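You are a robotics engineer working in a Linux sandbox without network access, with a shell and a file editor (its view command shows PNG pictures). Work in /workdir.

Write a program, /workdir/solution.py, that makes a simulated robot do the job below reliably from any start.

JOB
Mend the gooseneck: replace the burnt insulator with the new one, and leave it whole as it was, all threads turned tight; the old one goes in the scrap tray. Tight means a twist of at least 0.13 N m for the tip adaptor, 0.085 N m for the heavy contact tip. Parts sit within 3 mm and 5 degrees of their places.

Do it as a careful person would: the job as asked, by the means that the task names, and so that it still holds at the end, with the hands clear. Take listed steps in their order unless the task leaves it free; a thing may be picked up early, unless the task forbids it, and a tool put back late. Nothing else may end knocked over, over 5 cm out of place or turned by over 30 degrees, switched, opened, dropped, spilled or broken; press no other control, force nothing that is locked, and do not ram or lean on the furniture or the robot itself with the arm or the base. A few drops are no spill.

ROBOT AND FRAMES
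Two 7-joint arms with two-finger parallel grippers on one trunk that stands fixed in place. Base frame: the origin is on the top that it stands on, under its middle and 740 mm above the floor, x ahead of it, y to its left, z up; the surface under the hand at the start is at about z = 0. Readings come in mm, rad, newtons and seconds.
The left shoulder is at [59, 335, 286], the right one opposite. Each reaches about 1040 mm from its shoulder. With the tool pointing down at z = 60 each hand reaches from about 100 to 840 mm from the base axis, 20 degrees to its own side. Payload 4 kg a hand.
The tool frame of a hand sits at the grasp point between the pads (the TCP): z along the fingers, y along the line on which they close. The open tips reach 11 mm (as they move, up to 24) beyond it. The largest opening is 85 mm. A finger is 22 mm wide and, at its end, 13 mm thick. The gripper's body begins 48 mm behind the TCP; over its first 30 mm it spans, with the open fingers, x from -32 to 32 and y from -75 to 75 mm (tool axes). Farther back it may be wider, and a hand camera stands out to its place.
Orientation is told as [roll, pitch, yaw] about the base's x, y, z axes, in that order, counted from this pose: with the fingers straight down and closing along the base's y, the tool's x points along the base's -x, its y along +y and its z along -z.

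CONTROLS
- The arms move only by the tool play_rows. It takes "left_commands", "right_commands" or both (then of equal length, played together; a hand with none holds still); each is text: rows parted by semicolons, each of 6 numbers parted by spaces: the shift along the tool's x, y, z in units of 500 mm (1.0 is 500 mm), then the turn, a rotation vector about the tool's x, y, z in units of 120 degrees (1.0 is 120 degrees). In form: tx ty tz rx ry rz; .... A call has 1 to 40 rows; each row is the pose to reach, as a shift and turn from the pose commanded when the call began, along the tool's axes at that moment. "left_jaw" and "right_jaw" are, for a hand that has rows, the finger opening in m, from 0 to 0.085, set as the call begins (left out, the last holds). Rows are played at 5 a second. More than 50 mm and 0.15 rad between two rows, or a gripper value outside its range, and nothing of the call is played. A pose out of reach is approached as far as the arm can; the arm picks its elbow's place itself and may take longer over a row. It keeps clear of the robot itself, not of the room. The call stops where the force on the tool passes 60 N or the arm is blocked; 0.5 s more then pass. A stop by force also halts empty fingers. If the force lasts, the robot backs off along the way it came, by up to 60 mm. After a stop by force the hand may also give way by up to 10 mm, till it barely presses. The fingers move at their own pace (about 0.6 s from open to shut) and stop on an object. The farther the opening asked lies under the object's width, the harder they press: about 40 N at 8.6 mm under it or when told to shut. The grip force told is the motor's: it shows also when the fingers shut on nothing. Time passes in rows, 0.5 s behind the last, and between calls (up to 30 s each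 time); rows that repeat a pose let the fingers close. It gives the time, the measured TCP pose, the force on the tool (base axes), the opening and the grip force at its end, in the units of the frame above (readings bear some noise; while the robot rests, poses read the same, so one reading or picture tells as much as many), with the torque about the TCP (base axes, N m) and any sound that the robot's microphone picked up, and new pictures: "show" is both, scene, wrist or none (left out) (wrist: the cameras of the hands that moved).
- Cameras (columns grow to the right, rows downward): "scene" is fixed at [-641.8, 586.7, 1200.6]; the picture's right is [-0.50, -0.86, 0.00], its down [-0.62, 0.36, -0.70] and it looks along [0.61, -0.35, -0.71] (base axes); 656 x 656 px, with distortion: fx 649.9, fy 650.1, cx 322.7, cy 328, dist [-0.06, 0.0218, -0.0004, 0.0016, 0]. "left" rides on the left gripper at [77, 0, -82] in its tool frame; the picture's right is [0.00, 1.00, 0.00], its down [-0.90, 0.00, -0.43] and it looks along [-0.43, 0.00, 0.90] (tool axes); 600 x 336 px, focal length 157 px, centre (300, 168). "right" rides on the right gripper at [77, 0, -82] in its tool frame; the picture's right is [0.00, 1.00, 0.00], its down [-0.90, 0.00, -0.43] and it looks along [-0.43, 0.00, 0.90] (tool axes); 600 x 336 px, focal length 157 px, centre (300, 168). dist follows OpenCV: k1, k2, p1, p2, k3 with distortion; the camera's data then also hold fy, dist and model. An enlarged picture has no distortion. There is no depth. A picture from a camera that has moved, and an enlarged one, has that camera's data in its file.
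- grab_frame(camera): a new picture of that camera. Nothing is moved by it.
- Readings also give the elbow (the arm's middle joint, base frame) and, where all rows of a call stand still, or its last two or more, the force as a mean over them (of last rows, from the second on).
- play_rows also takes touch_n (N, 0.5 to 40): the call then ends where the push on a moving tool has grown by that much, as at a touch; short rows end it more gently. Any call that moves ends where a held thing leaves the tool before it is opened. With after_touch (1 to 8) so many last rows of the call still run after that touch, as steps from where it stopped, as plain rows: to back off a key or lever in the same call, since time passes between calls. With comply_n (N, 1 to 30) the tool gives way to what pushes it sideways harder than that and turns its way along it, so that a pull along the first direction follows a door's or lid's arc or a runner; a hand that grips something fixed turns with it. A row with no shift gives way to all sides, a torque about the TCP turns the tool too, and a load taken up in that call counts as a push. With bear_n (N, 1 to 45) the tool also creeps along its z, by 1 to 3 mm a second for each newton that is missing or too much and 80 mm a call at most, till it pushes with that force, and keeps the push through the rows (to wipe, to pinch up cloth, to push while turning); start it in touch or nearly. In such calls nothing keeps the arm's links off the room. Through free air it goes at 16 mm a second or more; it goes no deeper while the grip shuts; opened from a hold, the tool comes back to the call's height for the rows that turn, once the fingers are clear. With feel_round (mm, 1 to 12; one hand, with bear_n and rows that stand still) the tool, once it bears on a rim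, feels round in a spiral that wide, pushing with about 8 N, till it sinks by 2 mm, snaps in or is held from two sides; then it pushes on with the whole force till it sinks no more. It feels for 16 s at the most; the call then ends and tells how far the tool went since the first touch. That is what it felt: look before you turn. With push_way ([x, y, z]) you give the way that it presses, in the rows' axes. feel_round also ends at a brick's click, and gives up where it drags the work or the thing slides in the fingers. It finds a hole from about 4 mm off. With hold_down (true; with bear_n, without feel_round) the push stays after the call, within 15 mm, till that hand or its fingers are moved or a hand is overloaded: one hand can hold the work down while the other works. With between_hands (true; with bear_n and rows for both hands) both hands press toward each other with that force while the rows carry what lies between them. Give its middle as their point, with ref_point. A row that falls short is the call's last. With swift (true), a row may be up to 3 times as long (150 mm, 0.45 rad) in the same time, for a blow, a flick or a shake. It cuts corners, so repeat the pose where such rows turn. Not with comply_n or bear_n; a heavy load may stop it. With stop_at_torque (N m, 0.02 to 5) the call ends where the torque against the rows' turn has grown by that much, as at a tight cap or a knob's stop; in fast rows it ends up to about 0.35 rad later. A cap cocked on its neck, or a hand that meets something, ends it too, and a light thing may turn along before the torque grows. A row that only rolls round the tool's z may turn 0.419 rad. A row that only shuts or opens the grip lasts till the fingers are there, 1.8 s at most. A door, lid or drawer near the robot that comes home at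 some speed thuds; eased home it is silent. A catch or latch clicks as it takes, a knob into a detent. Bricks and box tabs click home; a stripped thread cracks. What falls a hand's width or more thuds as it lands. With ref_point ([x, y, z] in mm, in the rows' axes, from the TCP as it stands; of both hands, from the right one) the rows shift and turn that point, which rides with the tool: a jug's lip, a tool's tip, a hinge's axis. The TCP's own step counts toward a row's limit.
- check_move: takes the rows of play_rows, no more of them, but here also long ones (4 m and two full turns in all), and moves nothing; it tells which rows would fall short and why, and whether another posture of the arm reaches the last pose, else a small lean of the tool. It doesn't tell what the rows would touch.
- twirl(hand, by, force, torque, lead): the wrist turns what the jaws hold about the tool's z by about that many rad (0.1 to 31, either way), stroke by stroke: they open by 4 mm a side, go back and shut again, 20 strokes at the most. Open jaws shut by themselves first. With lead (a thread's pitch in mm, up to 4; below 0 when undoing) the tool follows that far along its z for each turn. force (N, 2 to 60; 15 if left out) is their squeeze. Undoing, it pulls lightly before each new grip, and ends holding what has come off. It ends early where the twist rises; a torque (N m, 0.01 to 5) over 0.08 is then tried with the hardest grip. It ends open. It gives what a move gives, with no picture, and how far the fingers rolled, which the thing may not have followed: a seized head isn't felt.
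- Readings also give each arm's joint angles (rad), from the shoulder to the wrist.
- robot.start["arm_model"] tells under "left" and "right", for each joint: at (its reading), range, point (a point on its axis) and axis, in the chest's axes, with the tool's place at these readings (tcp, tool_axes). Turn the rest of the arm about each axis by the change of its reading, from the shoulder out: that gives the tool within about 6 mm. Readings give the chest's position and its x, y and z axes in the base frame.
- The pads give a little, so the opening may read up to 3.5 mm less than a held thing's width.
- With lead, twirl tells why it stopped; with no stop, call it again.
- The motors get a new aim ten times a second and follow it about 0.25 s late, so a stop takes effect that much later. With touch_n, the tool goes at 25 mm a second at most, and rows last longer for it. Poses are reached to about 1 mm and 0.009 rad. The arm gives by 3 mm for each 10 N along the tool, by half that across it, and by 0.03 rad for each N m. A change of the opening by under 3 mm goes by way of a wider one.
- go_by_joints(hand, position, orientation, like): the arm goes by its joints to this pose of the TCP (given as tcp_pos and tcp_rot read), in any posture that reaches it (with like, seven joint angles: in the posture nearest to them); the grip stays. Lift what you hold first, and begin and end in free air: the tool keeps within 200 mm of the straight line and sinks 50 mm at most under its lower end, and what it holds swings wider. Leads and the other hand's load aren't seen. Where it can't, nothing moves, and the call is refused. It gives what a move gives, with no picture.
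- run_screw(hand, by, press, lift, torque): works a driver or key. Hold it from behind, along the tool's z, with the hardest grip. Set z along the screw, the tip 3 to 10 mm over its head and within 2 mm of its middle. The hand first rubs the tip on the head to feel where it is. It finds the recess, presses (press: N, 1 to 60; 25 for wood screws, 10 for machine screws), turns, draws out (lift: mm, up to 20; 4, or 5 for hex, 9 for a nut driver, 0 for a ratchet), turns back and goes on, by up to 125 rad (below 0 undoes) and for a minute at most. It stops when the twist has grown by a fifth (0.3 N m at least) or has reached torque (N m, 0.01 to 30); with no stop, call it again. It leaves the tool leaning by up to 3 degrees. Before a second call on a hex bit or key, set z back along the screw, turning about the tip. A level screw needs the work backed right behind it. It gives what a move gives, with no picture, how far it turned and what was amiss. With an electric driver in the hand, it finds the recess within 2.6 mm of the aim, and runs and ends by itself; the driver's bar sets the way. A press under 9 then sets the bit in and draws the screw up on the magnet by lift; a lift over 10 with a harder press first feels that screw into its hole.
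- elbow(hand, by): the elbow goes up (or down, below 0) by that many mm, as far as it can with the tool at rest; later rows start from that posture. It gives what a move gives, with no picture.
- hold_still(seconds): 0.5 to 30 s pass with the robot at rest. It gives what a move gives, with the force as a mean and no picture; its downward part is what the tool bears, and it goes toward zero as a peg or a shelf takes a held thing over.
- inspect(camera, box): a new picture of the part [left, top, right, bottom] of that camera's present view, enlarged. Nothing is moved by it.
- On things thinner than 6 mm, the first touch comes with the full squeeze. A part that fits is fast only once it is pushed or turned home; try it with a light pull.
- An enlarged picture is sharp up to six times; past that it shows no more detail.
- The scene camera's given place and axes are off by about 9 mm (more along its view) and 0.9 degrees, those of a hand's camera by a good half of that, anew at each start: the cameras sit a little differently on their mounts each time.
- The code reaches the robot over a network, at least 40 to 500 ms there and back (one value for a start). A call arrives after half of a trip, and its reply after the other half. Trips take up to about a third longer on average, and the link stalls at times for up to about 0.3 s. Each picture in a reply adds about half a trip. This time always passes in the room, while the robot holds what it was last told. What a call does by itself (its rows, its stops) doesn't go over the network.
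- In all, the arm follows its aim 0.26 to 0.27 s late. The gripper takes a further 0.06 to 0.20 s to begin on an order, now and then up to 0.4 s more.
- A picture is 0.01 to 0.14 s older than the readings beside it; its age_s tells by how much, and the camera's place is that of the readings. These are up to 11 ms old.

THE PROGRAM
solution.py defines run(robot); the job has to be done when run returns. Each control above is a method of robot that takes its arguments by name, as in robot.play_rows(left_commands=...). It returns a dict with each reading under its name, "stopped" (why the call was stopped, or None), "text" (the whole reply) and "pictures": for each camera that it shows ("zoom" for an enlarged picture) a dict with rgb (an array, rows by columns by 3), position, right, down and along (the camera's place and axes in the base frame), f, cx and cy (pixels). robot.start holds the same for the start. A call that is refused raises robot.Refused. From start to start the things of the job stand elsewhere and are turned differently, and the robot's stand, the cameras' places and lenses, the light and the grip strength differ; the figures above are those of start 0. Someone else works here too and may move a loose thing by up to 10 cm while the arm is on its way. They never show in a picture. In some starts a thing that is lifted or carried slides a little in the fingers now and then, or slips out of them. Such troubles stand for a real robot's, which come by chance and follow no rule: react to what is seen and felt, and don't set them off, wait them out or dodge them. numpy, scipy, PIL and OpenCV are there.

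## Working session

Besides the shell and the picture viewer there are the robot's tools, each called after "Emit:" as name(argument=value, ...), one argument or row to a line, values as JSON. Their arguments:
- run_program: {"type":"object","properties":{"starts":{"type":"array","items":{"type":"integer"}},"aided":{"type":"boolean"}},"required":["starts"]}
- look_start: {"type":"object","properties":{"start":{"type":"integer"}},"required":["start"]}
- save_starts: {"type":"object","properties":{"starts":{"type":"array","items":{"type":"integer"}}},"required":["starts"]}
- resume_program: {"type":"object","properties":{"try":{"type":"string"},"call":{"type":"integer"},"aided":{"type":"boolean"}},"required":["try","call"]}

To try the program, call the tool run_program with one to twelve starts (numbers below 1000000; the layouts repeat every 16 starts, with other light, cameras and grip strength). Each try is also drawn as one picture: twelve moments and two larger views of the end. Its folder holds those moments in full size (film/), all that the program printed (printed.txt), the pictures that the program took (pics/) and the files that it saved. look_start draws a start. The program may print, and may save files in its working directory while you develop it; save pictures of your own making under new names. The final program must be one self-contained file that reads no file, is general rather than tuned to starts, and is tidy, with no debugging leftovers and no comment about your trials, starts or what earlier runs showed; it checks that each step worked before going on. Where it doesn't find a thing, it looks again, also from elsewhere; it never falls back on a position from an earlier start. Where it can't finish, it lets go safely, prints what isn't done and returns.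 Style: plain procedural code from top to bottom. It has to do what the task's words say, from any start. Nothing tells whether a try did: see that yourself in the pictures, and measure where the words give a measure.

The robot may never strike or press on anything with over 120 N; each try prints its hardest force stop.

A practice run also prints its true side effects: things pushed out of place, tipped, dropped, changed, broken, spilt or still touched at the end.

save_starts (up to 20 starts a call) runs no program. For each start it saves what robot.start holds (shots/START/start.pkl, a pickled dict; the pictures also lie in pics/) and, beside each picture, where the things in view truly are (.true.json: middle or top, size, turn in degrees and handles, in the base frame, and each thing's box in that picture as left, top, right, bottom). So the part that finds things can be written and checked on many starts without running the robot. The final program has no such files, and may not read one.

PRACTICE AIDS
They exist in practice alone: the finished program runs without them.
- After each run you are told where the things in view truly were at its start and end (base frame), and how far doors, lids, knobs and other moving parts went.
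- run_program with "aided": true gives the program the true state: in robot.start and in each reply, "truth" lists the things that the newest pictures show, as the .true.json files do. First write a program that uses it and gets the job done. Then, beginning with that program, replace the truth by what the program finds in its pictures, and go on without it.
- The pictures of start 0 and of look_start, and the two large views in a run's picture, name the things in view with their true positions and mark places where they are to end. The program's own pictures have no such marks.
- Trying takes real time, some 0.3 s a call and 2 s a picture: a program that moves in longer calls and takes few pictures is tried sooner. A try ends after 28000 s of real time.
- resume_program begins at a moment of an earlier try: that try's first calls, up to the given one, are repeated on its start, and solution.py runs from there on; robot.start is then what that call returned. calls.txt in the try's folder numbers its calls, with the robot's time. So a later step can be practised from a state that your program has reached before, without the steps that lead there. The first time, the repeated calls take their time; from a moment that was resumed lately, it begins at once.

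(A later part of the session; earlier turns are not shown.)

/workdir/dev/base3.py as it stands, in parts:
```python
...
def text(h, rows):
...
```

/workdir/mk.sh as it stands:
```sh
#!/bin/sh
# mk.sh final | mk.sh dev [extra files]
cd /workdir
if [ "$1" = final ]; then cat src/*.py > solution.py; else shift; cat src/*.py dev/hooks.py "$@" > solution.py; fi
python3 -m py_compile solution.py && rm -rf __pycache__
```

```bash
cd /workdir; grep -n "SETBACK\|TROUBLE" runs/053_start113/log.txt runs/053_start204/log.txt; n=$(grep -n "SETBACK" runs/053_start113/log.txt | head -1 | cut -d: -f1); sed -n "$((n-25)),$((n+60))p" runs/053_start113/log.txt | cut -c1-190
```

```text
runs/053_start113/log.txt:291: 436.7 #259    SETBACK the head is no longer in the fingers
runs/053_start113/log.txt:342: 492.9 #286     TROUBLE drop
runs/053_start113/log.txt:343: 492.9 #286     SETBACK the head slipped out of the fingers
runs/053_start204/log.txt:229: 358.0 #203   SETBACK the head does not go on
 403.0 #240     . l [ 190.7 -135.2   27.5] [0.  0.  2.9] F [0.4, 0.2, -0.1] Mz 0.0 w 36.2 e-14 J1.3,0.8,-0.0,1.7,0.0,0.7,-1.1 {'touch_n': 3} 
 403.0 #240    = lower left [ 189.75 -136.     26.5     2.9     0.  ] 0 4 -> 0.0
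 404.4 #241    . l [ 190.6 -135.2   27.5] [0.  0.  2.9] F [0.1, -0.4, 0.2] Mz -0.02 w 20.3 e-14 J1.3,0.8,-0.0,1.7,0.0,0.7,-1.1 {'left_jaw': 0.0} 
 406.5 #242    . l [ 190.6 -135.8   62.7] [ 0.  -0.   2.9] F [-0.4, 0.4, -0.5] Mz 0.0 w 20.3 e-13 J1.3,0.7,-0.0,1.7,0.0,0.7,-1.1  
 409.6 #244    . l [ 106.9 -206.3  190. ] [0.   0.   3.07] F [0.7, -0.9, 0.4] Mz 0.01 w 20.3 e-6 J1.5,0.6,-0.0,1.3,0.0,1.2,-1.4  
 409.6 #244   = go left [3] 35 -> [ 108.69 -205.72  152.5     3.07    0.  ]
 410.8 #245    . l [ 109.1 -205.8  188.5] [-0.    0.    3.07] F [-0.1, -0.2, -0.3] Mz -0.03 w 20.3 e-9 J1.5,0.6,-0.0,1.3,0.0,1.2,-1.4  
 413.7 #246    . l [ 110.9 -205.   167.7] [-0.    0.    3.07] F [0.3, -0.9, 1.5] Mz -0.02 w 20.3 e-9 J1.5,0.7,-0.0,1.4,0.0,1.1,-1.4 {'touch_n': 3} ['TOUCH']
 413.7 #246   = lower left [ 108.69 -205.72  152.5     3.07    0.  ] 3 2.5 -> 15.2
 417.6 #247   . l [ 109.3 -204.9  152.4] [-0.   -0.    3.07] F [-0.3, 0.3, 1.4] Mz -0.05 w 20.3 e-8 J1.5,0.7,-0.0,1.4,0.0,1.1,-1.4 {'feel_round': 4, 'bear_n': 10} ['the left tool went since 
 417.6 #247   > release left [ 108.06 -205.68  125.      0.      0.  ]
 419.1 #248    . l [ 109.3 -204.9  152.4] [-0.   -0.    3.07] F [1.2, -0.1, 0.6] Mz 0.0 w 36.2 e-8 J1.5,0.7,-0.0,1.4,0.0,1.1,-1.4 {'left_jaw': 0.036} 
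 420.9 #249    . l [ 109.2 -204.9  207.1] [-0.   -0.    3.07] F [0.0, -0.2, -0.2] Mz -0.03 w 36.2 e-10 J1.5,0.6,-0.0,1.3,0.0,1.2,-1.4  
 420.9 #250    = refine _ new insulator _ [1] 1.0 -> 0.83 mid [ 108.06 -205.68  132.25] [0. 0.] T([108.0, -205.0, 133.0] tilt 0 yaw 43.0 @250)
 420.9 #250  > put_on head
 420.9 #250   > grab head left
 426.6 #252     . l [-142.2 -117.7  125.2] [-0.   -0.   -3.02] F [0.2, -0.3, -0.2] Mz 0.01 w 33.2 e-115 J1.6,0.7,-0.7,1.6,0.5,1.0,-2.5 {'left_jaw': 0.0334} 
 426.6 #252    = go left [3] 55 33.4 -> [-140.25 -119.75   69.5     3.26    0.  ]
 426.6 #253    = refine _ head _ [2] 1.0 -> 0.67 mid [-140.   -119.75   52.5 ] [0. 0.] T([-140.0, -119.0, 52.0] tilt 0 yaw 67.0 @253)
 428.6 #255    . l [-142.2 -117.8  125.5] [-0.   -0.   -3.02] F [-0.1, 0.2, 0.0] Mz 0.0 w 33.2 e-112 J1.6,0.7,-0.7,1.6,0.5,1.0,-2.5  
 429.8 #256     . l [-139.5 -120.4  124.6] [-0.   -0.   -3.02] F [-0.8, 0.2, -0.8] Mz -0.01 w 33.2 e-116 J1.6,0.7,-0.7,1.6,0.5,1.0,-2.5  
 433.4 #257     . l [-138.7 -121.2   68.6] [-0.   -0.   -3.02] F [-0.4, -0.1, -0.4] Mz 0.02 w 33.2 e-115 J1.6,0.8,-0.6,1.6,0.6,0.9,-2.6 {'touch_n': 3} 
 433.4 #257    = lower left [-140.   -119.75   69.5     3.26    0.  ] 0 4 -> 0.0
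 434.8 #258    . l [-138.7 -121.2   69.1] [-0.   -0.   -3.02] F [0.3, 0.3, 0.2] Mz -0.01 w 11.9 e-115 J1.6,0.8,-0.6,1.6,0.6,0.9,-2.6 {'left_jaw': 0.0} 
 436.7 #259    . l [-137.4 -121.9  104.6] [-0.   -0.   -3.02] F [0.1, 0.1, 0.9] Mz 0.0 w 0.0 e-116 J1.6,0.8,-0.7,1.6,0.5,1.0,-2.5  
 436.7 #259    SETBACK the head is no longer in the fingers
 436.7 #259  > back_off
 438.1 #260   . l [-137.5 -121.8  104.1] [-0.   -0.   -3.02] F [-0.6, 0.8, -0.1] Mz 0.02 w 45.5 e-113 J1.6,0.8,-0.7,1.6,0.5,1.0,-2.5 {'left_jaw': np.float64(0.046)} 
 439.9 #261   . l [-137.3 -121.8  174.5] [-0.   -0.   -3.02] F [0.6, 0.0, 0.0] Mz 0.02 w 45.5 e-105 J1.6,0.7,-0.7,1.5,0.5,1.1,-2.5  
 439.9 #261  > put_on head
 439.9 #261   > grab head left
 439.9 #261    > search head
 441.2 #262      . l [-137.6 -121.6  174. ] [-0.   -0.   -3.02] F [0.5, 0.1, 0.0] Mz -0.01 w 45.5 e-90 J1.6,0.6,-0.6,1.5,0.4,1.1,-2.4 {'hand': 'left', 'by': 20.185136208697486} 
 446.6 #264      . l [-136.7 -122.   289.2] [-0.    0.    1.17] F [0.4, -0.2, -0.5] Mz -0.04 w 85.2 e-154 J1.4,0.7,-1.1,1.3,0.6,1.5,-0.5 {'left_jaw': 0.085} 
 446.6 #264     = go left [17] -> [-137.4  -121.9   290.      1.17    0.  ]
 446.6 #266     = refine _ head _ [2] 2.5 -> 0.27 mid [-169.4   -92.15   52.5 ] [0. 0.] T([-171.0, -73.0, 9.0] tilt 91 yaw 40.0 @266)
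 446.6 #266     = refine _ head _ [3] 2.5 -> 0.73 mid [-170.38  -75.15    9.2 ] [2.35 1.57] T([-171.0, -73.0, 9.0] tilt 91 yaw 40.0 @266)
 446.6 #266     = refine _ head _ [1] 2.5 -> 0.00 mid [ 108.06 -205.68  174.  ] [0. 0.] T([-171.0, -73.0, 9.0] tilt 91 yaw 40.0 @266)
 446.6 #267     = refine _ head _ [2] 2.5 -> 0.20 mid [ 44.85 -36.9   52.5 ] [0. 0.] T([-171.0, -73.0, 9.0] tilt 91 yaw 40.0 @267)
 446.6 #267     = refine _ head _ [3] 2.5 -> 0.10 mid [ 44.62 -33.9    9.2 ] [0.17 1.57] T([-171.0, -73.0, 9.0] tilt 91 yaw 40.0 @267)
 446.6 #267     = refine _ head _ [1] 2.5 -> 0.09 mid [ 108.06 -205.68  181.5 ] [0. 0.] T([-171.0, -73.0, 9.0] tilt 91 yaw 40.0 @267)
 446.6 #268     = refine _ head _ [2] 2.5 -> 0.24 mid [ 31.1  115.31  56.5 ] [0. 0.] T([-171.0, -73.0, 9.0] tilt 91 yaw 40.0 @268)
 446.6 #268     = refine _ head _ [3] 2.5 -> 0.24 mid [ 49.38 164.85  13.2 ] [4.09 1.57] T([-171.0, -73.0, 9.0] tilt 91 yaw 40.0 @268)
 446.6 #268     = refine _ head _ [1] 2.5 -> 0.00 mid [ 108.06 -205.68  174.  ] [0. 0.] T([-171.0, -73.0, 9.0] tilt 91 yaw 40.0 @268)
 446.6 #269     = refine _ head _ [2] 2.5 -> 0.12 mid [-162.9   -63.19   52.5 ] [0. 0.] T([-171.0, -73.0, 9.0] tilt 91 yaw 40.0 @269)
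 446.6 #269     = refine _ head _ [3] 2.5 -> 0.33 mid [-177.32  -66.44    9.2 ] [5.22 1.57] T([-171.0, -73.0, 9.0] tilt 91 yaw 40.0 @269)
 446.6 #269     = refine _ head _ [1] 2.5 -> 0.00 mid [ 108.06 -205.68  174.  ] [0. 0.] T([-171.0, -73.0, 9.0] tilt 91 yaw 40.0 @269)
 446.6 #270     = refine _ head _ [2] 2.5 -> 0.13 mid [-214.9 -228.9   52.5] [0. 0.] T([-171.0, -73.0, 9.0] tilt 91 yaw 40.0 @270)
 446.6 #270     = refine _ head _ [3] 2.5 -> 0.17 mid [-193.28  -68.37    9.2 ] [0.12 1.57] T([-171.0, -73.0, 9.0] tilt 91 yaw 40.0 @270)
 446.6 #270     = refine _ head _ [1] 2.5 -> 0.00 mid [ 108.06 -205.68  174.  ] [0. 0.] T([-171.0, -73.0, 9.0] tilt 91 yaw 40.0 @270)
 446.6 #271     = refine _ head _ [2] 2.5 -> 0.13 mid [-217.15 -228.86   52.5 ] [0. 0.] T([-171.0, -73.0, 9.0] tilt 91 yaw 40.0 @271)
 446.6 #271     = refine _ head _ [3] 2.5 -> 0.09 mid [-248.54 -320.41    9.2 ] [3.63 1.57] T([-171.0, -73.0, 9.0] tilt 91 yaw 40.0 @271)
 446.6 #271     = refine _ head _ [1] 2.5 -> 0.00 mid [ 108.06 -205.68  174.  ] [0. 0.] T([-171.0, -73.0, 9.0] tilt 91 yaw 40.0 @271)
 446.6 #272     = refine _ head _ [2] 2.5 -> 0.15 mid [  15.85 -223.36   52.5 ] [0. 0.] T([-171.0, -73.0, 9.0] tilt 91 yaw 40.0 @272)
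 446.6 #272     = refine _ head _ [3] 2.5 -> 0.09 mid [  54.87 -249.43   19.2 ] [3.4  1.57] T([-171.0, -73.0, 9.0] tilt 91 yaw 40.0 @272)
 446.6 #272     = refine _ head _ [1] 2.5 -> 0.00 mid [ 108.06 -205.68  174.  ] [0. 0.] T([-171.0, -73.0, 9.0] tilt 91 yaw 40.0 @272)
 446.6 #273     = refine _ head _ [3] 1.0 -> 0.77 mid [-170.38  -75.4     9.2 ] [2.35 1.57] T([-171.0, -73.0, 9.0] tilt 91 yaw 40.0 @273)
 446.6 #273    = go left [0] 55 33.4 -> None
 446.6 #273    = go left [0] 55 33.4 -> None
 446.6 #273    = go right [0] 55 33.4 -> None
 446.6 #273    = go right [0] 55 33.4 -> None
 446.6 #273    = go left [0] 55 33.4 -> None
 446.6 #273    = go right [0] 55 33.4 -> None
 473.2 #274     . l [-137.2 -121.5  289.1] [-0.    0.    1.17] F [-0.2, 0.8, -0.7] Mz 0.02 w 85.2 e-55 J1.7,0.5,-0.4,1.3,0.2,1.4,-0.2 {'hand': 'left', 'by': 49.94267983882253} 
 478.8 #276     . l [-148.2  -98.1   80.9] [-0.   -0.   -0.79] F [0.8, -0.5, 0.7] Mz 0.01 w 33.7 e-160 J1.5,0.8,-0.8,1.7,0.8,1.0,1.3 {'left_jaw': 0.0334} 
 478.8 #276    = go left [4] 55 33.4 -> [-148.48  -97.34   26.     -0.79    0.  ]
 478.8 #277    = refine _ head _ [3] 1.0 -> 0.81 mid [-170.2   -74.22    9.2 ] [2.34 1.57] T([-171.0, -73.0, 9.0] tilt 91 yaw 40.0 @277)
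 480.6 #279    . l [-148.1  -98.2   81.1] [-0.  -0.  -0.8] F [-0.1, -0.7, 0.4] Mz 0.0 w 33.7 e-159 J1.5,0.8,-0.9,1.7,0.8,1.0,1.3  
 481.8 #280     . l [-149.4  -96.6   81.2] [-0.  -0.  -0.8] F [-0.5, 0.5, -0.1] Mz 0.02 w 33.7 e-157 J1.5,0.8,-0.9,1.7,0.8,1.0,1.3  
 485.4 #281     . l [-149.2  -95.6   25. ] [-0.  -0.  -0.8] F [-0.2, -0.1, 0.0] Mz -0.01 w 33.7 e-160 J1.6,0.9,-0.8,1.7,0.9,0.9,1.2 {'touch_n': 3} 
 485.4 #281    = lower left [-148.64  -96.5    26.     -0.8     0.  ] 0 4 -> 0.0
 486.8 #282    . l [-149.1  -95.7   25.5] [-0.  -0.  -0.8] F [1.5, -0.4, 0.2] Mz -0.01 w 18.9 e-161 J1.6,0.9,-0.8,1.7,0.9,0.9,1.2 {'left_jaw': 0.0} 
 488.8 #283    . l [-148.4  -95.5   60.3] [-0.  -0.  -0.8] F [0.8, 0.2, -1.0] Mz 0.02 w 18.9 e-162 J1.5,0.9,-0.8,1.7,0.8,0.9,1.2  
 488.8 #283   > set_down left left
 490.4 #284     . l [-148.8  -95.4   60.3] [-0.  -0.  -0.8] F [0.6, 0.1, -0.5] Mz 0.04 w 18.9 e-162 J1.5,0.9,-0.8,1.7,0.8,0.9,1.2 {'hand': 'left', 'by': 53.18143831119903} ['left hand out of
 492.9 #286     . l [-102.2 -116.7  211.9] [ 0.   -0.01 -0.81] F [2.0, -1.2, -1.2] Mz -0.01 w 0.1 e-155 J1.3,0.7,-1.0,1.5,0.6,1.3,1.5  ['stopped in row 7 (left hand): the held thing left the
 492.9 #286     TROUBLE drop
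 492.9 #286     SETBACK the head slipped out of the fingers
 492.9 #286  > back_off
 494.4 #287   . l [-105.  -115.4  212.3] [-0.   -0.   -0.81] F [0.5, 0.9, -0.3] Mz 0.01 w 46.5 e-156 J1.3,0.7,-1.0,1.5,0.6,1.3,1.5 {'left_jaw': np.float64(0.046)} 
 495.9 #288   . l [-104.6 -114.7  260.7] [-0.   -0.   -0.81] F [0.6, 0.4, -0.3] Mz 0.01 w 46.5 e-149 J1.3,0.6,-1.1,1.4,0.6,1.4,1.5  
 495.9 #288  > put_on head
 495.9 #288   > grab head left
 495.9 #288    > search head
 498.3 #289      . l [-104.6 -114.8  260.8] [-0.   -0.   -0.81] F [0.7, 0.8, 0.1] Mz 0.0 w 46.5 e-48 J1.7,0.5,-0.4,1.5,0.2,1.3,1.9 {'hand': 'left', 'by': 42.76017536819518} 
 503.4 #291      . l [-105.  -115.3  291.7] [0.   0.   1.23] F [0.1, 0.4, 0.1] Mz 0.01 w 85.0 e5 J2.0,0.4,0.1,1.4,-0.0,1.3,0.0 {'left_jaw': 0.085} 
```

```bash
cd /workdir && n=$(grep -n "SETBACK" runs/053_start204/log.txt | head -1 | cut -d: -f1); sed -n "$((n-32)),$((n+45))p" runs/053_start204/log.txt | cut -c1-260
```

```text
 289.2 #178    . l [307.6 -78.8  61.3] [0.   0.   1.77] F [0.1, -0.3, -0.9] Mz -0.01 w 20.6 e-20 J1.0,0.7,-0.1,1.7,0.1,0.7,0.3  
 292.4 #180    . l [ 156.8 -153.9  186.9] [0.   0.   1.77] F [-0.1, 0.0, -0.1] Mz -0.04 w 20.6 e-24 J1.3,0.5,-0.1,1.5,0.1,1.1,-0.1  
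 292.4 #180   = go left [13] 35 -> [ 156.98 -154.24  150.7     1.78    0.  ]
 293.4 #181    . l [ 157.  -154.   186.1] [0.   0.   1.77] F [-1.0, 0.7, -0.2] Mz 0.03 w 20.6 e-24 J1.3,0.5,-0.1,1.5,0.1,1.1,-0.1  
 297.3 #182    . l [ 157.4 -154.5  150.4] [0.   0.   1.77] F [1.2, 1.0, 0.0] Mz -0.01 w 20.6 e-18 J1.3,0.6,-0.1,1.6,0.1,1.0,-0.1 {'touch_n': 3} ['TOUCH']
 297.3 #182   = lower left [ 156.98 -154.24  150.7     1.78    0.  ] 3 2.5 -> -0.3
 297.3 #182   > release left [ 157.25 -155.53  125.      0.      0.  ]
 298.5 #183    . l [ 157.5 -154.5  150.3] [0.   0.   1.77] F [0.7, -0.5, -0.5] Mz 0.01 w 36.6 e-18 J1.3,0.6,-0.1,1.6,0.1,1.0,-0.1 {'left_jaw': 0.036} 
 300.2 #184    . l [ 157.  -153.3  204.3] [0.   0.   1.77] F [0.2, 0.4, 0.4] Mz -0.02 w 36.6 e-21 J1.3,0.5,-0.1,1.5,0.1,1.1,-0.0  
 300.2 #185    = refine _ new insulator _ [1] 1.0 -> 0.83 mid [ 157.25 -155.53  133.  ] [0. 0.] T([157.0, -155.0, 133.0] tilt 0 yaw 29.0 @185)
 300.2 #185  > put_on head
 300.2 #185   > grab head left
 303.4 #187     . l [293.7  48.9 123.9] [0.   0.   1.93] F [0.6, -0.9, 0.1] Mz -0.01 w 33.4 e-14 J0.8,0.4,-0.1,2.0,0.0,0.7,0.3 {'left_jaw': 0.0334} 
 303.4 #187    = go left [6] 55 33.4 -> [293.25  48.25  69.5    1.93   0.  ]
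 303.4 #188    = refine _ head _ [2] 1.0 -> 0.67 mid [293.5   48.25  52.5 ] [0. 0.] T([294.0, 49.0, 52.0] tilt 0 yaw 110.0 @188)
 304.6 #190    . l [293.7  48.8 123.8] [0.   0.   1.93] F [0.2, 0.0, -0.5] Mz 0.01 w 33.4 e-11 J0.8,0.4,-0.1,2.0,0.0,0.7,0.3  
 305.7 #191     . l [293.7  48.8 123.8] [0.   0.   1.93] F [0.4, 0.2, 0.4] Mz 0.04 w 33.4 e-15 J0.8,0.4,-0.1,2.0,0.0,0.7,0.3  
 309.1 #192     . l [292.5  48.6  68.5] [ 0.   -0.    1.93] F [-0.3, 0.6, -0.7] Mz 0.02 w 33.4 e-15 J0.8,0.5,-0.0,2.1,0.0,0.5,0.3 {'touch_n': 3} 
 309.1 #192    = lower left [293.5   48.25  69.5    1.93   0.  ] 0 4 -> 0.0
 310.4 #193    . l [292.8  48.7  68.9] [ 0.   -0.    1.93] F [0.9, -0.1, 0.5] Mz -0.02 w 12.2 e-15 J0.8,0.5,-0.0,2.1,0.0,0.5,0.3 {'left_jaw': 0.0} 
 312.2 #194    . l [293.8  49.2 104.3] [0.   0.   1.93] F [-0.2, 0.0, -0.6] Mz -0.02 w 11.5 e-11 J0.9,0.4,-0.0,2.1,0.0,0.6,0.3  
 315.8 #196    . l [ 157.4 -155.5  240.3] [0.   0.   1.78] F [-0.6, 0.0, -1.1] Mz 0.02 w 11.5 e-25 J1.3,0.5,-0.2,1.4,0.1,1.2,-0.1  
 315.8 #196   = go left [13] 35 -> [ 157.09 -154.75  203.4     1.78    0.  ]
 316.8 #197    . l [ 157.4 -153.7  240. ] [0.   0.   1.78] F [-0.1, -0.2, -1.7] Mz -0.01 w 11.5 e-25 J1.3,0.5,-0.2,1.4,0.1,1.2,-0.1  
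 318.9 #198    . l [ 156.9 -152.9  226.3] [0.   0.   1.78] F [-0.5, 0.1, 0.5] Mz 0.02 w 11.5 e-25 J1.3,0.5,-0.2,1.5,0.1,1.2,-0.1 {'touch_n': 3} ['TOUCH']
 318.9 #198   = lower left [ 157.09 -154.75  203.4     1.78    0.  ] 3 2.5 -> 22.9
 336.1 #199   . l [ 156.3 -153.2  223.3] [-0.01  0.01  1.8 ] F [0.8, 0.4, 7.7] Mz 0.0 w 11.5 e-26 J1.3,0.5,-0.2,1.5,0.1,1.2,-0.1 {'feel_round': 4, 'bear_n': 10} ['the left tool went since the first touch: [-0.6, 0.2, -2.7]']
 337.7 #200   . l [ 156.7 -153.4  230.5] [ 0.01 -0.01  1.76] F [-0.1, -1.0, -0.7] Mz -0.02 w 11.5 e-28 J1.3,0.5,-0.2,1.4,0.1,1.2,-0.1  
 338.8 #201    . l [ 156.9 -154.4  230.1] [ 0.01 -0.01  1.76] F [-0.1, 0.0, -0.1] Mz 0.02 w 11.5 e-31 J1.3,0.5,-0.2,1.4,0.1,1.2,-0.1  
 340.6 #202    . l [ 157.5 -155.7  219.6] [ 0.01 -0.01  1.76] F [1.2, 0.6, -0.2] Mz -0.02 w 11.5 e-31 J1.3,0.5,-0.2,1.4,0.1,1.2,-0.1 {'touch_n': 3} ['TOUCH']
 340.6 #202   = lower left [ 157.09 -154.75  203.4     1.78    0.  ] 3 2.5 -> 16.2
 358.0 #203   . l [ 156.8 -155.2  216.6] [ 0.   -0.    1.74] F [2.0, -1.4, 7.4] Mz -0.02 w 11.5 e-28 J1.2,0.5,-0.2,1.5,0.1,1.2,-0.1 {'feel_round': 4, 'bear_n': 10} ['the left tool went since the first touch: [-0.2, 0.5, -0.5]']
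 358.0 #203   SETBACK the head does not go on
 358.0 #203  > back_off
 359.2 #204   . l [ 155.2 -153.4  247.3] [ 0.01 -0.01  1.76] F [0.1, 0.1, -0.8] Mz 0.0 w 11.5 e-31 J1.2,0.5,-0.2,1.4,0.1,1.3,-0.1  
 359.2 #204   > set_down left left
 362.4 #206     . l [261.8 -64.4 107.7] [ 0.   -0.01  1.72] F [0.7, 0.8, -0.9] Mz -0.01 w 11.5 e-33 J1.0,0.6,-0.2,1.8,0.1,0.8,0.2  
 362.4 #206    = go left [6] 45 -> [264.89 -69.2   68.9    1.7    0.  ]
 363.4 #207     . l [265.7 -69.7 108.6] [ 0.   -0.01  1.72] F [-0.1, -0.1, -0.5] Mz 0.02 w 11.5 e-33 J1.0,0.6,-0.2,1.8,0.1,0.8,0.2  
 366.5 #208     . l [265.1 -70.5  83.1] [ 0.   -0.01  1.72] F [-0.2, -0.7, -0.2] Mz 0.0 w 11.5 e-32 J1.0,0.6,-0.1,1.8,0.1,0.7,0.2 {'touch_n': 3} ['TOUCH']
 366.5 #208    = lower left [264.89 -69.2   68.9    1.7    0.  ] 16 2.5 -> 14.2
 366.5 #208    > release left [265.   -70.     0.     1.42   0.  ]
 367.7 #209     . l [265.1 -70.5  83. ] [ 0.   -0.01  1.72] F [0.2, 0.3, 0.3] Mz 0.0 w 33.9 e-32 J1.0,0.6,-0.1,1.8,0.1,0.7,0.2 {'left_jaw': 0.0334} 
 369.3 #210     . l [265.5 -69.8 139. ] [ 0.   -0.01  1.72] F [-0.3, 0.4, -0.5] Mz 0.0 w 33.9 e-31 J1.0,0.5,-0.2,1.7,0.1,0.9,0.2  
 369.3 #211     = refine _ head _ [2] 1.0 -> 0.64 mid [266.  -72.   52.5] [1.42 0.  ] T([267.0, -72.0, 52.0] tilt 0 yaw 111.0 @211)
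 369.3 #211  > put_on head
 369.3 #211   > grab head left
 371.3 #213     . l [263.1 -68.3 125.3] [ 0.   -0.01  1.72] F [-0.6, -0.4, 0.4] Mz 0.01 w 33.9 e-33 J1.0,0.6,-0.2,1.8,0.1,0.8,0.2 {'left_jaw': 0.0334} 
 371.3 #213    = go left [6] 55 33.4 -> [266.  -72.   69.5   1.7   0. ]
 371.3 #214    = refine _ head _ [2] 1.0 -> 0.64 mid [266.   -72.25  52.5 ] [1.42 0.  ] T([267.0, -72.0, 52.0] tilt 0 yaw 111.0 @214)
 372.8 #216    . l [263.1 -68.3 125.3] [ 0.   -0.01  1.72] F [0.9, 0.1, -0.3] Mz -0.02 w 33.9 e-33 J1.0,0.6,-0.2,1.8,0.1,0.8,0.2  
 373.8 #217     . l [266.4 -71.4 125.3] [ 0.   -0.01  1.72] F [0.4, -0.1, -0.1] Mz -0.01 w 33.9 e-29 J1.0,0.6,-0.2,1.7,0.1,0.9,0.2  
 377.2 #218     . l [266.4 -71.7  69.9] [ 0.   -0.01  1.72] F [-0.2, 0.6, -0.2] Mz -0.01 w 33.9 e-29 J1.0,0.7,-0.1,1.8,0.1,0.7,0.2 {'touch_n': 3} 
 377.2 #218    = lower left [266.   -72.25  69.5    1.7    0.  ] 0 4 -> 0.0
 378.5 #219    . l [266.4 -71.5  69.7] [ 0.01 -0.01  1.72] F [-0.8, -0.2, 0.4] Mz 0.01 w 12.0 e-32 J1.0,0.7,-0.2,1.8,0.1,0.7,0.2 {'left_jaw': 0.0} 
 380.3 #220    . l [266.5 -73.2 106.3] [ 0.01 -0.01  1.72] F [0.5, 0.0, -1.0] Mz 0.01 w 12.0 e-34 J1.0,0.6,-0.2,1.8,0.1,0.8,0.2  
 383.2 #222    . l [ 156.1 -153.5  240.9] [ 0.01 -0.01  1.8 ] F [-1.0, -0.6, -0.9] Mz -0.02 w 12.0 e-32 J1.2,0.5,-0.2,1.4,0.1,1.2,-0.1  
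 383.2 #222   = go left [13] 35 -> [ 157.03 -154.46  204.2     1.78   -0.  ]
 384.3 #223    . l [ 156.8 -154.3  240.6] [ 0.01 -0.01  1.8 ] F [0.1, 0.3, -0.9] Mz 0.01 w 12.0 e-32 J1.2,0.5,-0.2,1.4,0.1,1.2,-0.1  
 388.3 #224    . l [ 157.9 -153.9  203.4] [ 0.   -0.01  1.8 ] F [-0.1, 0.1, 0.7] Mz 0.01 w 12.0 e-31 J1.2,0.5,-0.2,1.5,0.1,1.1,-0.1 {'touch_n': 3} ['TOUCH']
 388.3 #224   = lower left [ 157.03 -154.46  204.2     1.78   -0.  ] 3 2.5 -> -0.8
 388.3 #224   > release left [ 157.25 -155.53  134.5     0.      0.  ]
 389.5 #225    . l [ 157.9 -153.9  203.4] [ 0.01 -0.01  1.8 ] F [0.4, -0.4, 0.5] Mz 0.01 w 33.8 e-31 J1.2,0.5,-0.2,1.5,0.1,1.1,-0.1 {'left_jaw': 0.0334} 
 391.1 #226    . l [ 156.5 -154.4  258.9] [ 0.01 -0.01  1.8 ] F [-0.2, 0.0, 0.2] Mz 0.0 w 33.8 e-32 J1.2,0.5,-0.2,1.4,0.1,1.3,-0.1  
 391.1 #227    = refine _ head _ [1] 1.0 -> 0.64 mid [ 157.25 -155.53  186.  ] [0. 0.] T([158.0, -155.0, 186.0] tilt 0 yaw 102.0 @227)
 391.1 #227  > screw_in_head
 393.0 #229    . l [ 156.6 -154.4  258.7] [ 0.01 -0.01  1.8 ] F [0.0, -0.1, 0.1] Mz 0.0 w 33.8 e-32 J1.2,0.5,-0.2,1.4,0.1,1.3,-0.1 {'left_jaw': 0.0334} 
 393.0 #229   = go left [5] 55 33.4 -> [ 157.25 -155.53  203.      1.78    0.  ]
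 393.0 #230   = refine _ head _ [1] 1.0 -> 0.63 mid [ 157.25 -155.53  186.  ] [0. 0.] T([158.0, -155.0, 186.0] tilt 0 yaw 102.0 @230)
 394.4 #232    . l [ 157.7 -156.5  258.5] [ 0.01 -0.01  1.8 ] F [-0.1, -0.3, -0.8] Mz 0.0 w 33.8 e-33 J1.2,0.5,-0.2,1.4,0.1,1.3,-0.1  
 397.8 #233    . l [ 157.5 -155.1  202.7] [ 0.   -0.01  1.8 ] F [-0.3, 0.2, -0.7] Mz 0.01 w 33.8 e-34 J1.2,0.5,-0.2,1.5,0.1,1.1,-0.1 {'touch_n': 3} 
 397.8 #233   = lower left [ 157.25 -155.53  203.      1.78    0.  ] 0 4 -> 0.0
 401.9 #234   . l [ 157.  -156.2  203.8] [-0.01 -0.   -2.4 ] F [0.6, -0.4, -1.1] Mz 0.0 w 26.2 e33 J1.5,0.5,0.3,1.5,-0.2,1.1,-2.0 {'left_jaw': 0.026} 
 402.9 #235   . l [ 157.3 -156.1  203.3] [-0.01 -0.   -2.4 ] F [0.7, -0.5, -0.5] Mz 0.0 w 12.0 e33 J1.5,0.5,0.3,1.5,-0.2,1.1,-2.0 {'left_jaw': 0.0} 
 408.1 #236   . l [ 158.9 -154.6  202.6] [ 0.   -0.01  0.75] F [3.1, 2.0, 1.2] Mz -0.04 w 12.0 e-71 J1.1,0.6,-0.5,1.5,0.3,1.2,0.8 {'stop_at_torque': 0.1} 
 413.8 #237   . l [ 157.  -155.7  202.3] [-0.01  0.   -2.39] F [0.6, 0.0, 1.4] Mz 0.02 w 25.7 e34 J1.6,0.5,0.3,1.5,-0.2,1.1,-2.0 {'left_jaw': 0.026} 
 414.8 #238   . l [ 157.1 -156.   202.3] [-0.01  0.   -2.39] F [0.8, -0.4, 0.4] Mz 0.03 w 11.9 e34 J1.6,0.5,0.3,1.5,-0.2,1.1,-2.0 {'left_jaw': 0.0} 
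 420.0 #239   . l [ 158.8 -154.4  201.5] [ 0.01 -0.01  0.75] F [3.0, 2.6, 0.0] Mz 0.03 w 11.9 e-70 J1.1,0.6,-0.5,1.5,0.3,1.2,0.8 {'stop_at_torque': 0.1} 
```

```bash
cd /workdir && ./mk.sh final && md5sum solution.py && rm -rf src_054 && cp -r src src_054
```

```text
66c31ae6b1e9fd5715086b0e8e78cefa  solution.py
```

Emit:
run_program(
  starts=[124,125,126,127,128,129,130,131,132,133,134,135],
)

```text
start 124: the program ran to its end; ended at 590 s after 288 calls; force stops 0; side effects: none; picture: runs/054_start124/film.png
truly, at the start (base frame, mm): insulator middle [308.0, -80.0, 8.0], turned 30.0 degrees; heavy contact tip middle [158.0, -155.0, 182.0], turned 90.0 degrees; push-on nozzle middle [158.0, -155.0, 165.0], turned 90.0 degrees; scrap top [51.0, 172.0, 4.0], turned 110.0 degrees
truly, at the end (base frame, mm): spatter guard middle [158.0, -154.0, 178.0], turned 89.0 degrees; heavy contact tip middle [158.0, -155.0, 182.0], turned 64.0 degrees; push-on nozzle middle [158.0, -155.0, 165.0], turned 89.0 degrees; burnt insulator middle [48.0, 176.0, 12.0], turned 33.0 degrees; scrap top [51.0, 172.0, 4.0], turned 110.0 degrees; inlet guide middle [248.0, 125.0, 20.0], turned 88.0 degrees; scrap tray middle [51.0, 172.0, 13.0], turned 110.0 degrees
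The gooseneck is mended.

start 125: the program ran to its end; ended at 565 s after 343 calls; force stops 0; side effects: none; picture: runs/054_start125/film.png
truly, at the start (base frame, mm): insulator middle [241.0, -220.0, 8.0], turned 135.0 degrees; heavy contact tip middle [203.0, -285.0, 182.0], turned -45.0 degrees; push-on nozzle middle [203.0, -285.0, 165.0], turned -45.0 degrees; scrap top [424.0, -359.0, 4.0], turned -40.0 degrees; inlet guide middle [337.0, -547.0, 20.0], turned -47.0 degrees; scrap tray middle [424.0, -359.0, 13.0], turned -40.0 degrees; leaflet middle [251.0, 27.0, 133.0], turned -42.0 degrees
truly, at the end (base frame, mm): spatter guard middle [203.0, -284.0, 178.0], turned -44.0 degrees; heavy contact tip middle [203.0, -285.0, 182.0], turned -14.0 degrees; push-on nozzle middle [203.0, -285.0, 165.0], turned -166.0 degrees; burnt insulator middle [426.0, -364.0, 12.0], turned 10.0 degrees; scrap top [424.0, -359.0, 4.0], turned -40.0 degrees; leaflet middle [251.0, 27.0, 133.0], turned -42.0 degrees
The gooseneck is mended.

start 126: the program ran to its end; ended at 539 s after 340 calls; force stops 0; side effects: none; picture: runs/054_start126/film.png
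truly, at the start (base frame, mm): insulator middle [313.0, -461.0, 8.0], turned -149.0 degrees; heavy contact tip middle [203.0, -285.0, 182.0], turned -45.0 degrees; push-on nozzle middle [203.0, -285.0, 165.0], turned -45.0 degrees; scrap top [433.0, -331.0, 4.0], turned -64.0 degrees; leaflet middle [361.0, 58.0, 133.0], turned -33.0 degrees; inlet guide middle [337.0, -547.0, 20.0], turned -47.0 degrees; scrap tray middle [433.0, -331.0, 13.0], turned -64.0 degrees
truly, at the end (base frame, mm): insulator middle [203.0, -285.0, 133.0], turned 144.0 degrees; spatter guard middle [202.0, -284.0, 178.0], turned -44.0 degrees; heavy contact tip middle [203.0, -285.0, 182.0], turned -74.0 degrees; push-on nozzle middle [203.0, -285.0, 165.0], turned -45.0 degrees; burnt insulator middle [438.0, -333.0, 12.0], turned -28.0 degrees; scrap top [433.0, -331.0, 4.0], turned -64.0 degrees; leaflet middle [361.0, 58.0, 133.0], turned -33.0 degrees
The gooseneck is mended.

start 127: the program ran to its end; ended at 519 s after 279 calls; force stops 0; side effects: none; picture: runs/054_start127/film.png
truly, at the start (base frame, mm): insulator middle [195.0, 49.0, 8.0], turned 13.0 degrees; heavy contact tip middle [92.0, 105.0, 182.0], turned -90.0 degrees; push-on nozzle middle [92.0, 105.0, 165.0], turned -90.0 degrees; scrap top [100.0, -129.0, 4.0], turned 97.0 degrees; leaflet middle [290.0, 414.0, 133.0], turned -90.0 degrees; grooved drive roll middle [342.0, -55.0, 10.0], turned -96.0 degrees
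truly, at the end (base frame, mm): spatter guard middle [92.0, 105.0, 178.0], turned -110.0 degrees; heavy contact tip middle [92.0, 105.0, 182.0], turned -91.0 degrees; push-on nozzle middle [92.0, 105.0, 165.0], turned -90.0 degrees; burnt insulator middle [97.0, -131.0, 12.0], turned -18.0 degrees; scrap top [100.0, -129.0, 4.0], turned 97.0 degrees; inlet guide middle [2.0, -175.0, 20.0], turned -92.0 degrees; scrap tray middle [100.0, -129.0, 13.0], turned 97.0 degrees
The gooseneck is mended.

start 128: the program ran to its end; ended at 521 s after 285 calls; force stops 0; side effects: none; picture: runs/054_start128/film.png
truly, at the start (base frame, mm): insulator middle [153.0, 58.0, 8.0], turned -95.0 degrees; heavy contact tip middle [42.0, 155.0, 182.0], turned -90.0 degrees; push-on nozzle middle [42.0, 155.0, 165.0], turned -90.0 degrees; scrap top [82.0, -179.0, 4.0], turned -124.0 degrees; leaflet middle [272.0, 398.0, 133.0], turned -78.0 degrees
truly, at the end (base frame, mm): heavy contact tip middle [42.0, 155.0, 182.0], turned -83.0 degrees; push-on nozzle middle [42.0, 155.0, 165.0], turned -109.0 degrees; burnt insulator middle [84.0, -180.0, 12.0], turned -143.0 degrees; scrap top [82.0, -179.0, 4.0], turned -124.0 degrees; inlet guide middle [-48.0, -125.0, 20.0], turned -92.0 degrees; scrap tray middle [82.0, -179.0, 13.0], turned -124.0 degrees
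The gooseneck is mended.

start 129: the program ran to its end; ended at 686 s after 379 calls; force stops 0; side effects: none; picture: runs/054_start129/film.png
truly, at the start (base frame, mm): insulator middle [189.0, -135.0, 8.0], turned 34.0 degrees; heavy contact tip middle [108.0, -205.0, 182.0], turned 90.0 degrees; push-on nozzle middle [108.0, -205.0, 165.0], turned 90.0 degrees; scrap top [72.0, 135.0, 4.0], turned 103.0 degrees; inlet guide middle [198.0, 75.0, 20.0], turned 88.0 degrees
truly, at the end (base frame, mm): spatter guard middle [108.0, -206.0, 178.0], turned 125.0 degrees; heavy contact tip middle [108.0, -205.0, 182.0], turned 39.0 degrees; push-on nozzle middle [108.0, -205.0, 165.0], turned 90.0 degrees; burnt insulator middle [68.0, 136.0, 12.0], turned 48.0 degrees; scrap top [72.0, 135.0, 4.0], turned 103.0 degrees; scrap tray middle [72.0, 135.0, 13.0], turned 103.0 degrees; inlet guide middle [198.0, 75.0, 20.0], turned 88.0 degrees
The gooseneck is mended.

start 130: the program ran to its end; ended at 615 s after 290 calls; force stops 0; side effects: none; picture: runs/054_start130/film.png
truly, at the start (base frame, mm): insulator middle [258.0, -178.0, 8.0], turned -85.0 degrees; heavy contact tip middle [158.0, -155.0, 182.0], turned 90.0 degrees; push-on nozzle middle [158.0, -155.0, 165.0], turned 90.0 degrees; scrap top [47.0, 164.0, 4.0], turned 75.0 degrees
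truly, at the end (base frame, mm): spatter guard middle [157.0, -155.0, 178.0], turned 89.0 degrees; heavy contact tip middle [158.0, -155.0, 182.0], turned 63.0 degrees; push-on nozzle middle [158.0, -155.0, 165.0], turned 89.0 degrees; burnt insulator middle [42.0, 168.0, 12.0], turned 52.0 degrees; scrap top [47.0, 164.0, 4.0], turned 75.0 degrees; scrap tray middle [47.0, 164.0, 13.0], turned 75.0 degrees; inlet guide middle [248.0, 125.0, 20.0], turned 88.0 degrees
The gooseneck is mended.

start 131: the program ran to its end; ended at 640 s after 323 calls; force stops 0; side effects: none; picture: runs/054_start131/film.png
truly, at the start (base frame, mm): insulator middle [286.0, 198.0, 8.0], turned 152.0 degrees; heavy contact tip middle [210.0, 292.0, 182.0], turned -135.0 degrees; push-on nozzle middle [210.0, 292.0, 165.0], turned -135.0 degrees; scrap top [173.0, 74.0, 4.0], turned -122.0 degrees; grooved drive roll middle [274.0, 2.0, 10.0], turned -141.0 degrees; leaflet middle [565.0, 223.0, 133.0], turned -150.0 degrees; scrap tray middle [173.0, 74.0, 13.0], turned -122.0 degrees
truly, at the end (base frame, mm): spatter guard middle [209.0, 292.0, 178.0], turned -131.0 degrees; heavy contact tip middle [210.0, 292.0, 182.0], turned -168.0 degrees; push-on nozzle middle [210.0, 292.0, 165.0], turned -135.0 degrees; burnt insulator middle [170.0, 69.0, 12.0], turned -106.0 degrees; scrap top [173.0, 74.0, 4.0], turned -122.0 degrees
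Setback: the guard is no longer in the fingers
Setback: the new insulator slipped out of the fingers
The gooseneck is mended.

start 132: the program ran to its end; ended at 557 s after 296 calls; force stops 0; side effects: none; picture: runs/054_start132/film.png
truly, at the start (base frame, mm): insulator middle [203.0, -194.0, 8.0], turned 160.0 degrees; heavy contact tip middle [203.0, -285.0, 182.0], turned -45.0 degrees; push-on nozzle middle [203.0, -285.0, 165.0], turned -45.0 degrees; scrap top [442.0, -482.0, 4.0], turned -56.0 degrees; leaflet middle [319.0, -28.0, 133.0], turned -41.0 degrees; scrap tray middle [442.0, -482.0, 13.0], turned -56.0 degrees; inlet guide middle [337.0, -547.0, 20.0], turned -47.0 degrees
truly, at the end (base frame, mm): spatter guard middle [203.0, -285.0, 178.0], turned -144.0 degrees; heavy contact tip middle [203.0, -285.0, 182.0], turned -93.0 degrees; push-on nozzle middle [203.0, -285.0, 165.0], turned -65.0 degrees; burnt insulator middle [447.0, -484.0, 12.0], turned -152.0 degrees; scrap top [442.0, -482.0, 4.0], turned -56.0 degrees; leaflet middle [319.0, -28.0, 133.0], turned -41.0 degrees
The gooseneck is mended.

start 133: the program ran to its end; ended at 560 s after 298 calls; force stops 0; side effects: none; picture: runs/054_start133/film.png
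truly, at the start (base frame, mm): insulator middle [306.0, -204.0, 8.0], turned -3.0 degrees; push-on nozzle middle [203.0, -285.0, 165.0], turned -45.0 degrees; scrap top [518.0, -395.0, 4.0], turned -16.0 degrees; leaflet middle [371.0, 20.0, 133.0], turned -40.0 degrees; inlet guide middle [337.0, -547.0, 20.0], turned -47.0 degrees; scrap tray middle [518.0, -395.0, 13.0], turned -16.0 degrees
truly, at the end (base frame, mm): spatter guard middle [203.0, -285.0, 178.0], turned -166.0 degrees; heavy contact tip middle [203.0, -285.0, 182.0], turned -111.0 degrees; push-on nozzle middle [203.0, -285.0, 165.0], turned -46.0 degrees; burnt insulator middle [522.0, -401.0, 12.0], turned 16.0 degrees; scrap top [518.0, -395.0, 4.0], turned -16.0 degrees; leaflet middle [371.0, 20.0, 133.0], turned -40.0 degrees
The gooseneck is mended.

start 134: the program ran to its end; ended at 579 s after 373 calls; force stops 0; side effects: none; picture: runs/054_start134/film.png
truly, at the start (base frame, mm): insulator middle [28.0, -184.0, 8.0], turned -139.0 degrees; heavy contact tip middle [108.0, -205.0, 182.0], turned 90.0 degrees; push-on nozzle middle [108.0, -205.0, 165.0], turned 90.0 degrees; scrap top [86.0, 143.0, 4.0], turned 86.0 degrees
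truly, at the end (base frame, mm): spatter guard middle [108.0, -205.0, 178.0], turned 110.0 degrees; heavy contact tip middle [108.0, -205.0, 182.0], turned 95.0 degrees; push-on nozzle middle [108.0, -205.0, 165.0], turned 90.0 degrees; burnt insulator middle [75.0, 145.0, 12.0], turned 33.0 degrees; scrap top [86.0, 143.0, 4.0], turned 86.0 degrees; inlet guide middle [198.0, 75.0, 20.0], turned 88.0 degrees; scrap tray middle [86.0, 143.0, 13.0], turned 86.0 degrees
The gooseneck is mended.

start 135: the program ran to its end; ended at 493 s after 283 calls; force stops 0; side effects: none; picture: runs/054_start135/film.png
truly, at the start (base frame, mm): insulator middle [226.0, -198.0, 8.0], turned 55.0 degrees; heavy contact tip middle [203.0, -285.0, 182.0], turned -45.0 degrees; push-on nozzle middle [203.0, -285.0, 165.0], turned -45.0 degrees; scrap top [420.0, -362.0, 4.0], turned -15.0 degrees; leaflet middle [306.0, 50.0, 133.0], turned -39.0 degrees; inlet guide middle [337.0, -547.0, 20.0], turned -47.0 degrees; grooved drive roll middle [493.0, -221.0, 10.0], turned -51.0 degrees; scrap tray middle [420.0, -362.0, 13.0], turned -15.0 degrees
truly, at the end (base frame, mm): spatter guard middle [203.0, -285.0, 178.0], turned -48.0 degrees; heavy contact tip middle [203.0, -285.0, 182.0], turned -110.0 degrees; push-on nozzle middle [203.0, -285.0, 165.0], turned -45.0 degrees; burnt insulator middle [426.0, -363.0, 12.0], turned 10.0 degrees; scrap top [420.0, -362.0, 4.0], turned -15.0 degrees; leaflet middle [306.0, 50.0, 133.0], turned -39.0 degrees
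The gooseneck is mended.
```

View /workdir/runs/054_start128/film.png

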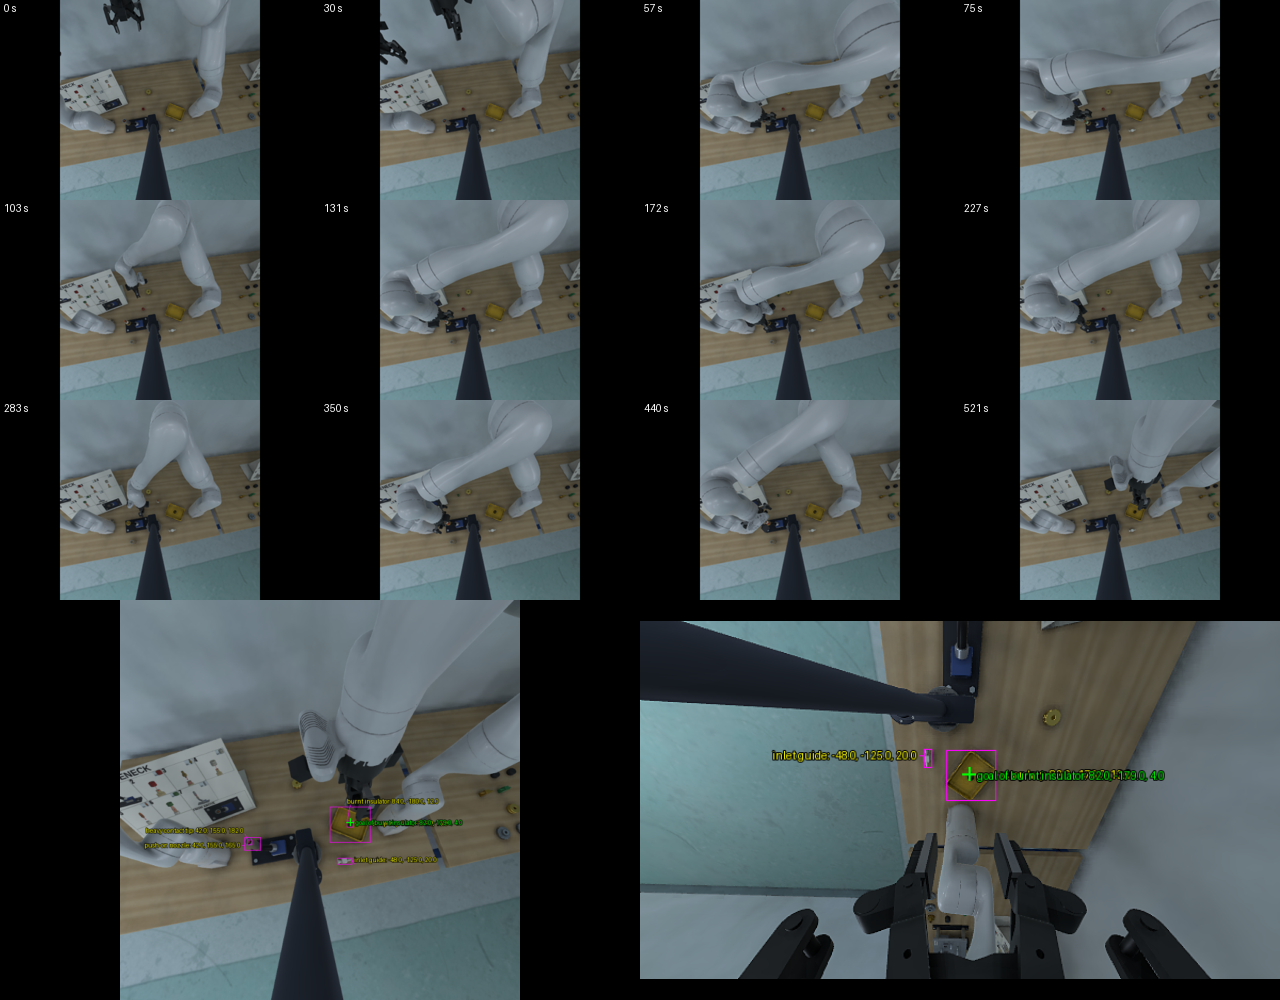

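```bash
cd /workdir; ls runs/054_start128 runs/054_start128/film; ls runs/054_start128/pics | tail -30; du -sh runs; df -h /workdir | tail -1
```

```text
runs/054_start128:
calls.txt
film
film.png
pics
printed.txt
solution.py

runs/054_start128/film:
00_0s.png
01_30s.png
02_57s.png
03_75s.png
04_103s.png
05_131s.png
06_172s.png
07_227s.png
08_283s.png
09_350s.png
10_440s.png
11_521s.png
168_zoom.json
168_zoom.png
172_zoom.json
172_zoom.png
189_right.json
189_right.png
195_zoom.json
195_zoom.png
196_right.json
196_right.png
203_zoom.json
203_zoom.png
219_zoom.json
219_zoom.png
222_zoom.json
222_zoom.png
237_zoom.json
237_zoom.png
240_zoom.json
240_zoom.png
279_zoom.json
279_zoom.png
286_zoom.json
286_zoom.png
302_zoom.json
302_zoom.png
305_zoom.json
305_zoom.png
321_zoom.json
321_zoom.png
6.1G	runs
/dev/vda        252G  7.8G   74G  10% /
```

```bash
cd /workdir && cat > dev/endsheet.py <<'E'
import sys,glob,os
from PIL import Image,ImageDraw
run=sys.argv[1]
dirs=sorted(glob.glob('runs/%s_start*'%run))
W,H=210,150
sheet=Image.new('RGB',(W*6,H*((len(dirs)+1)//2)))
for i,d in enumerate(dirs):
    z=sorted(glob.glob(d+'/pics/*_zoom.png'),key=lambda p:int(os.path.basename(p).split('_')[0]))
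    for j,k in enumerate((-5,-3,-1)):
        im=Image.open(z[k]).convert('RGB'); w,h=im.size
        c=int(h*W/H/2); im=im.crop((w//2-c,0,w//2+c,h)).resize((W,H))
        ImageDraw.Draw(im).text((2,2),d.split('start')[1]+' '+os.path.basename(z[k])[:3],fill=(255,255,0))
        sheet.paste(im,((i%2*3+j)*W,i//2*H))
sheet.save('pics/end_%s.png'%run)
E
python3 dev/endsheet.py 054
```

```text
(no output)
```

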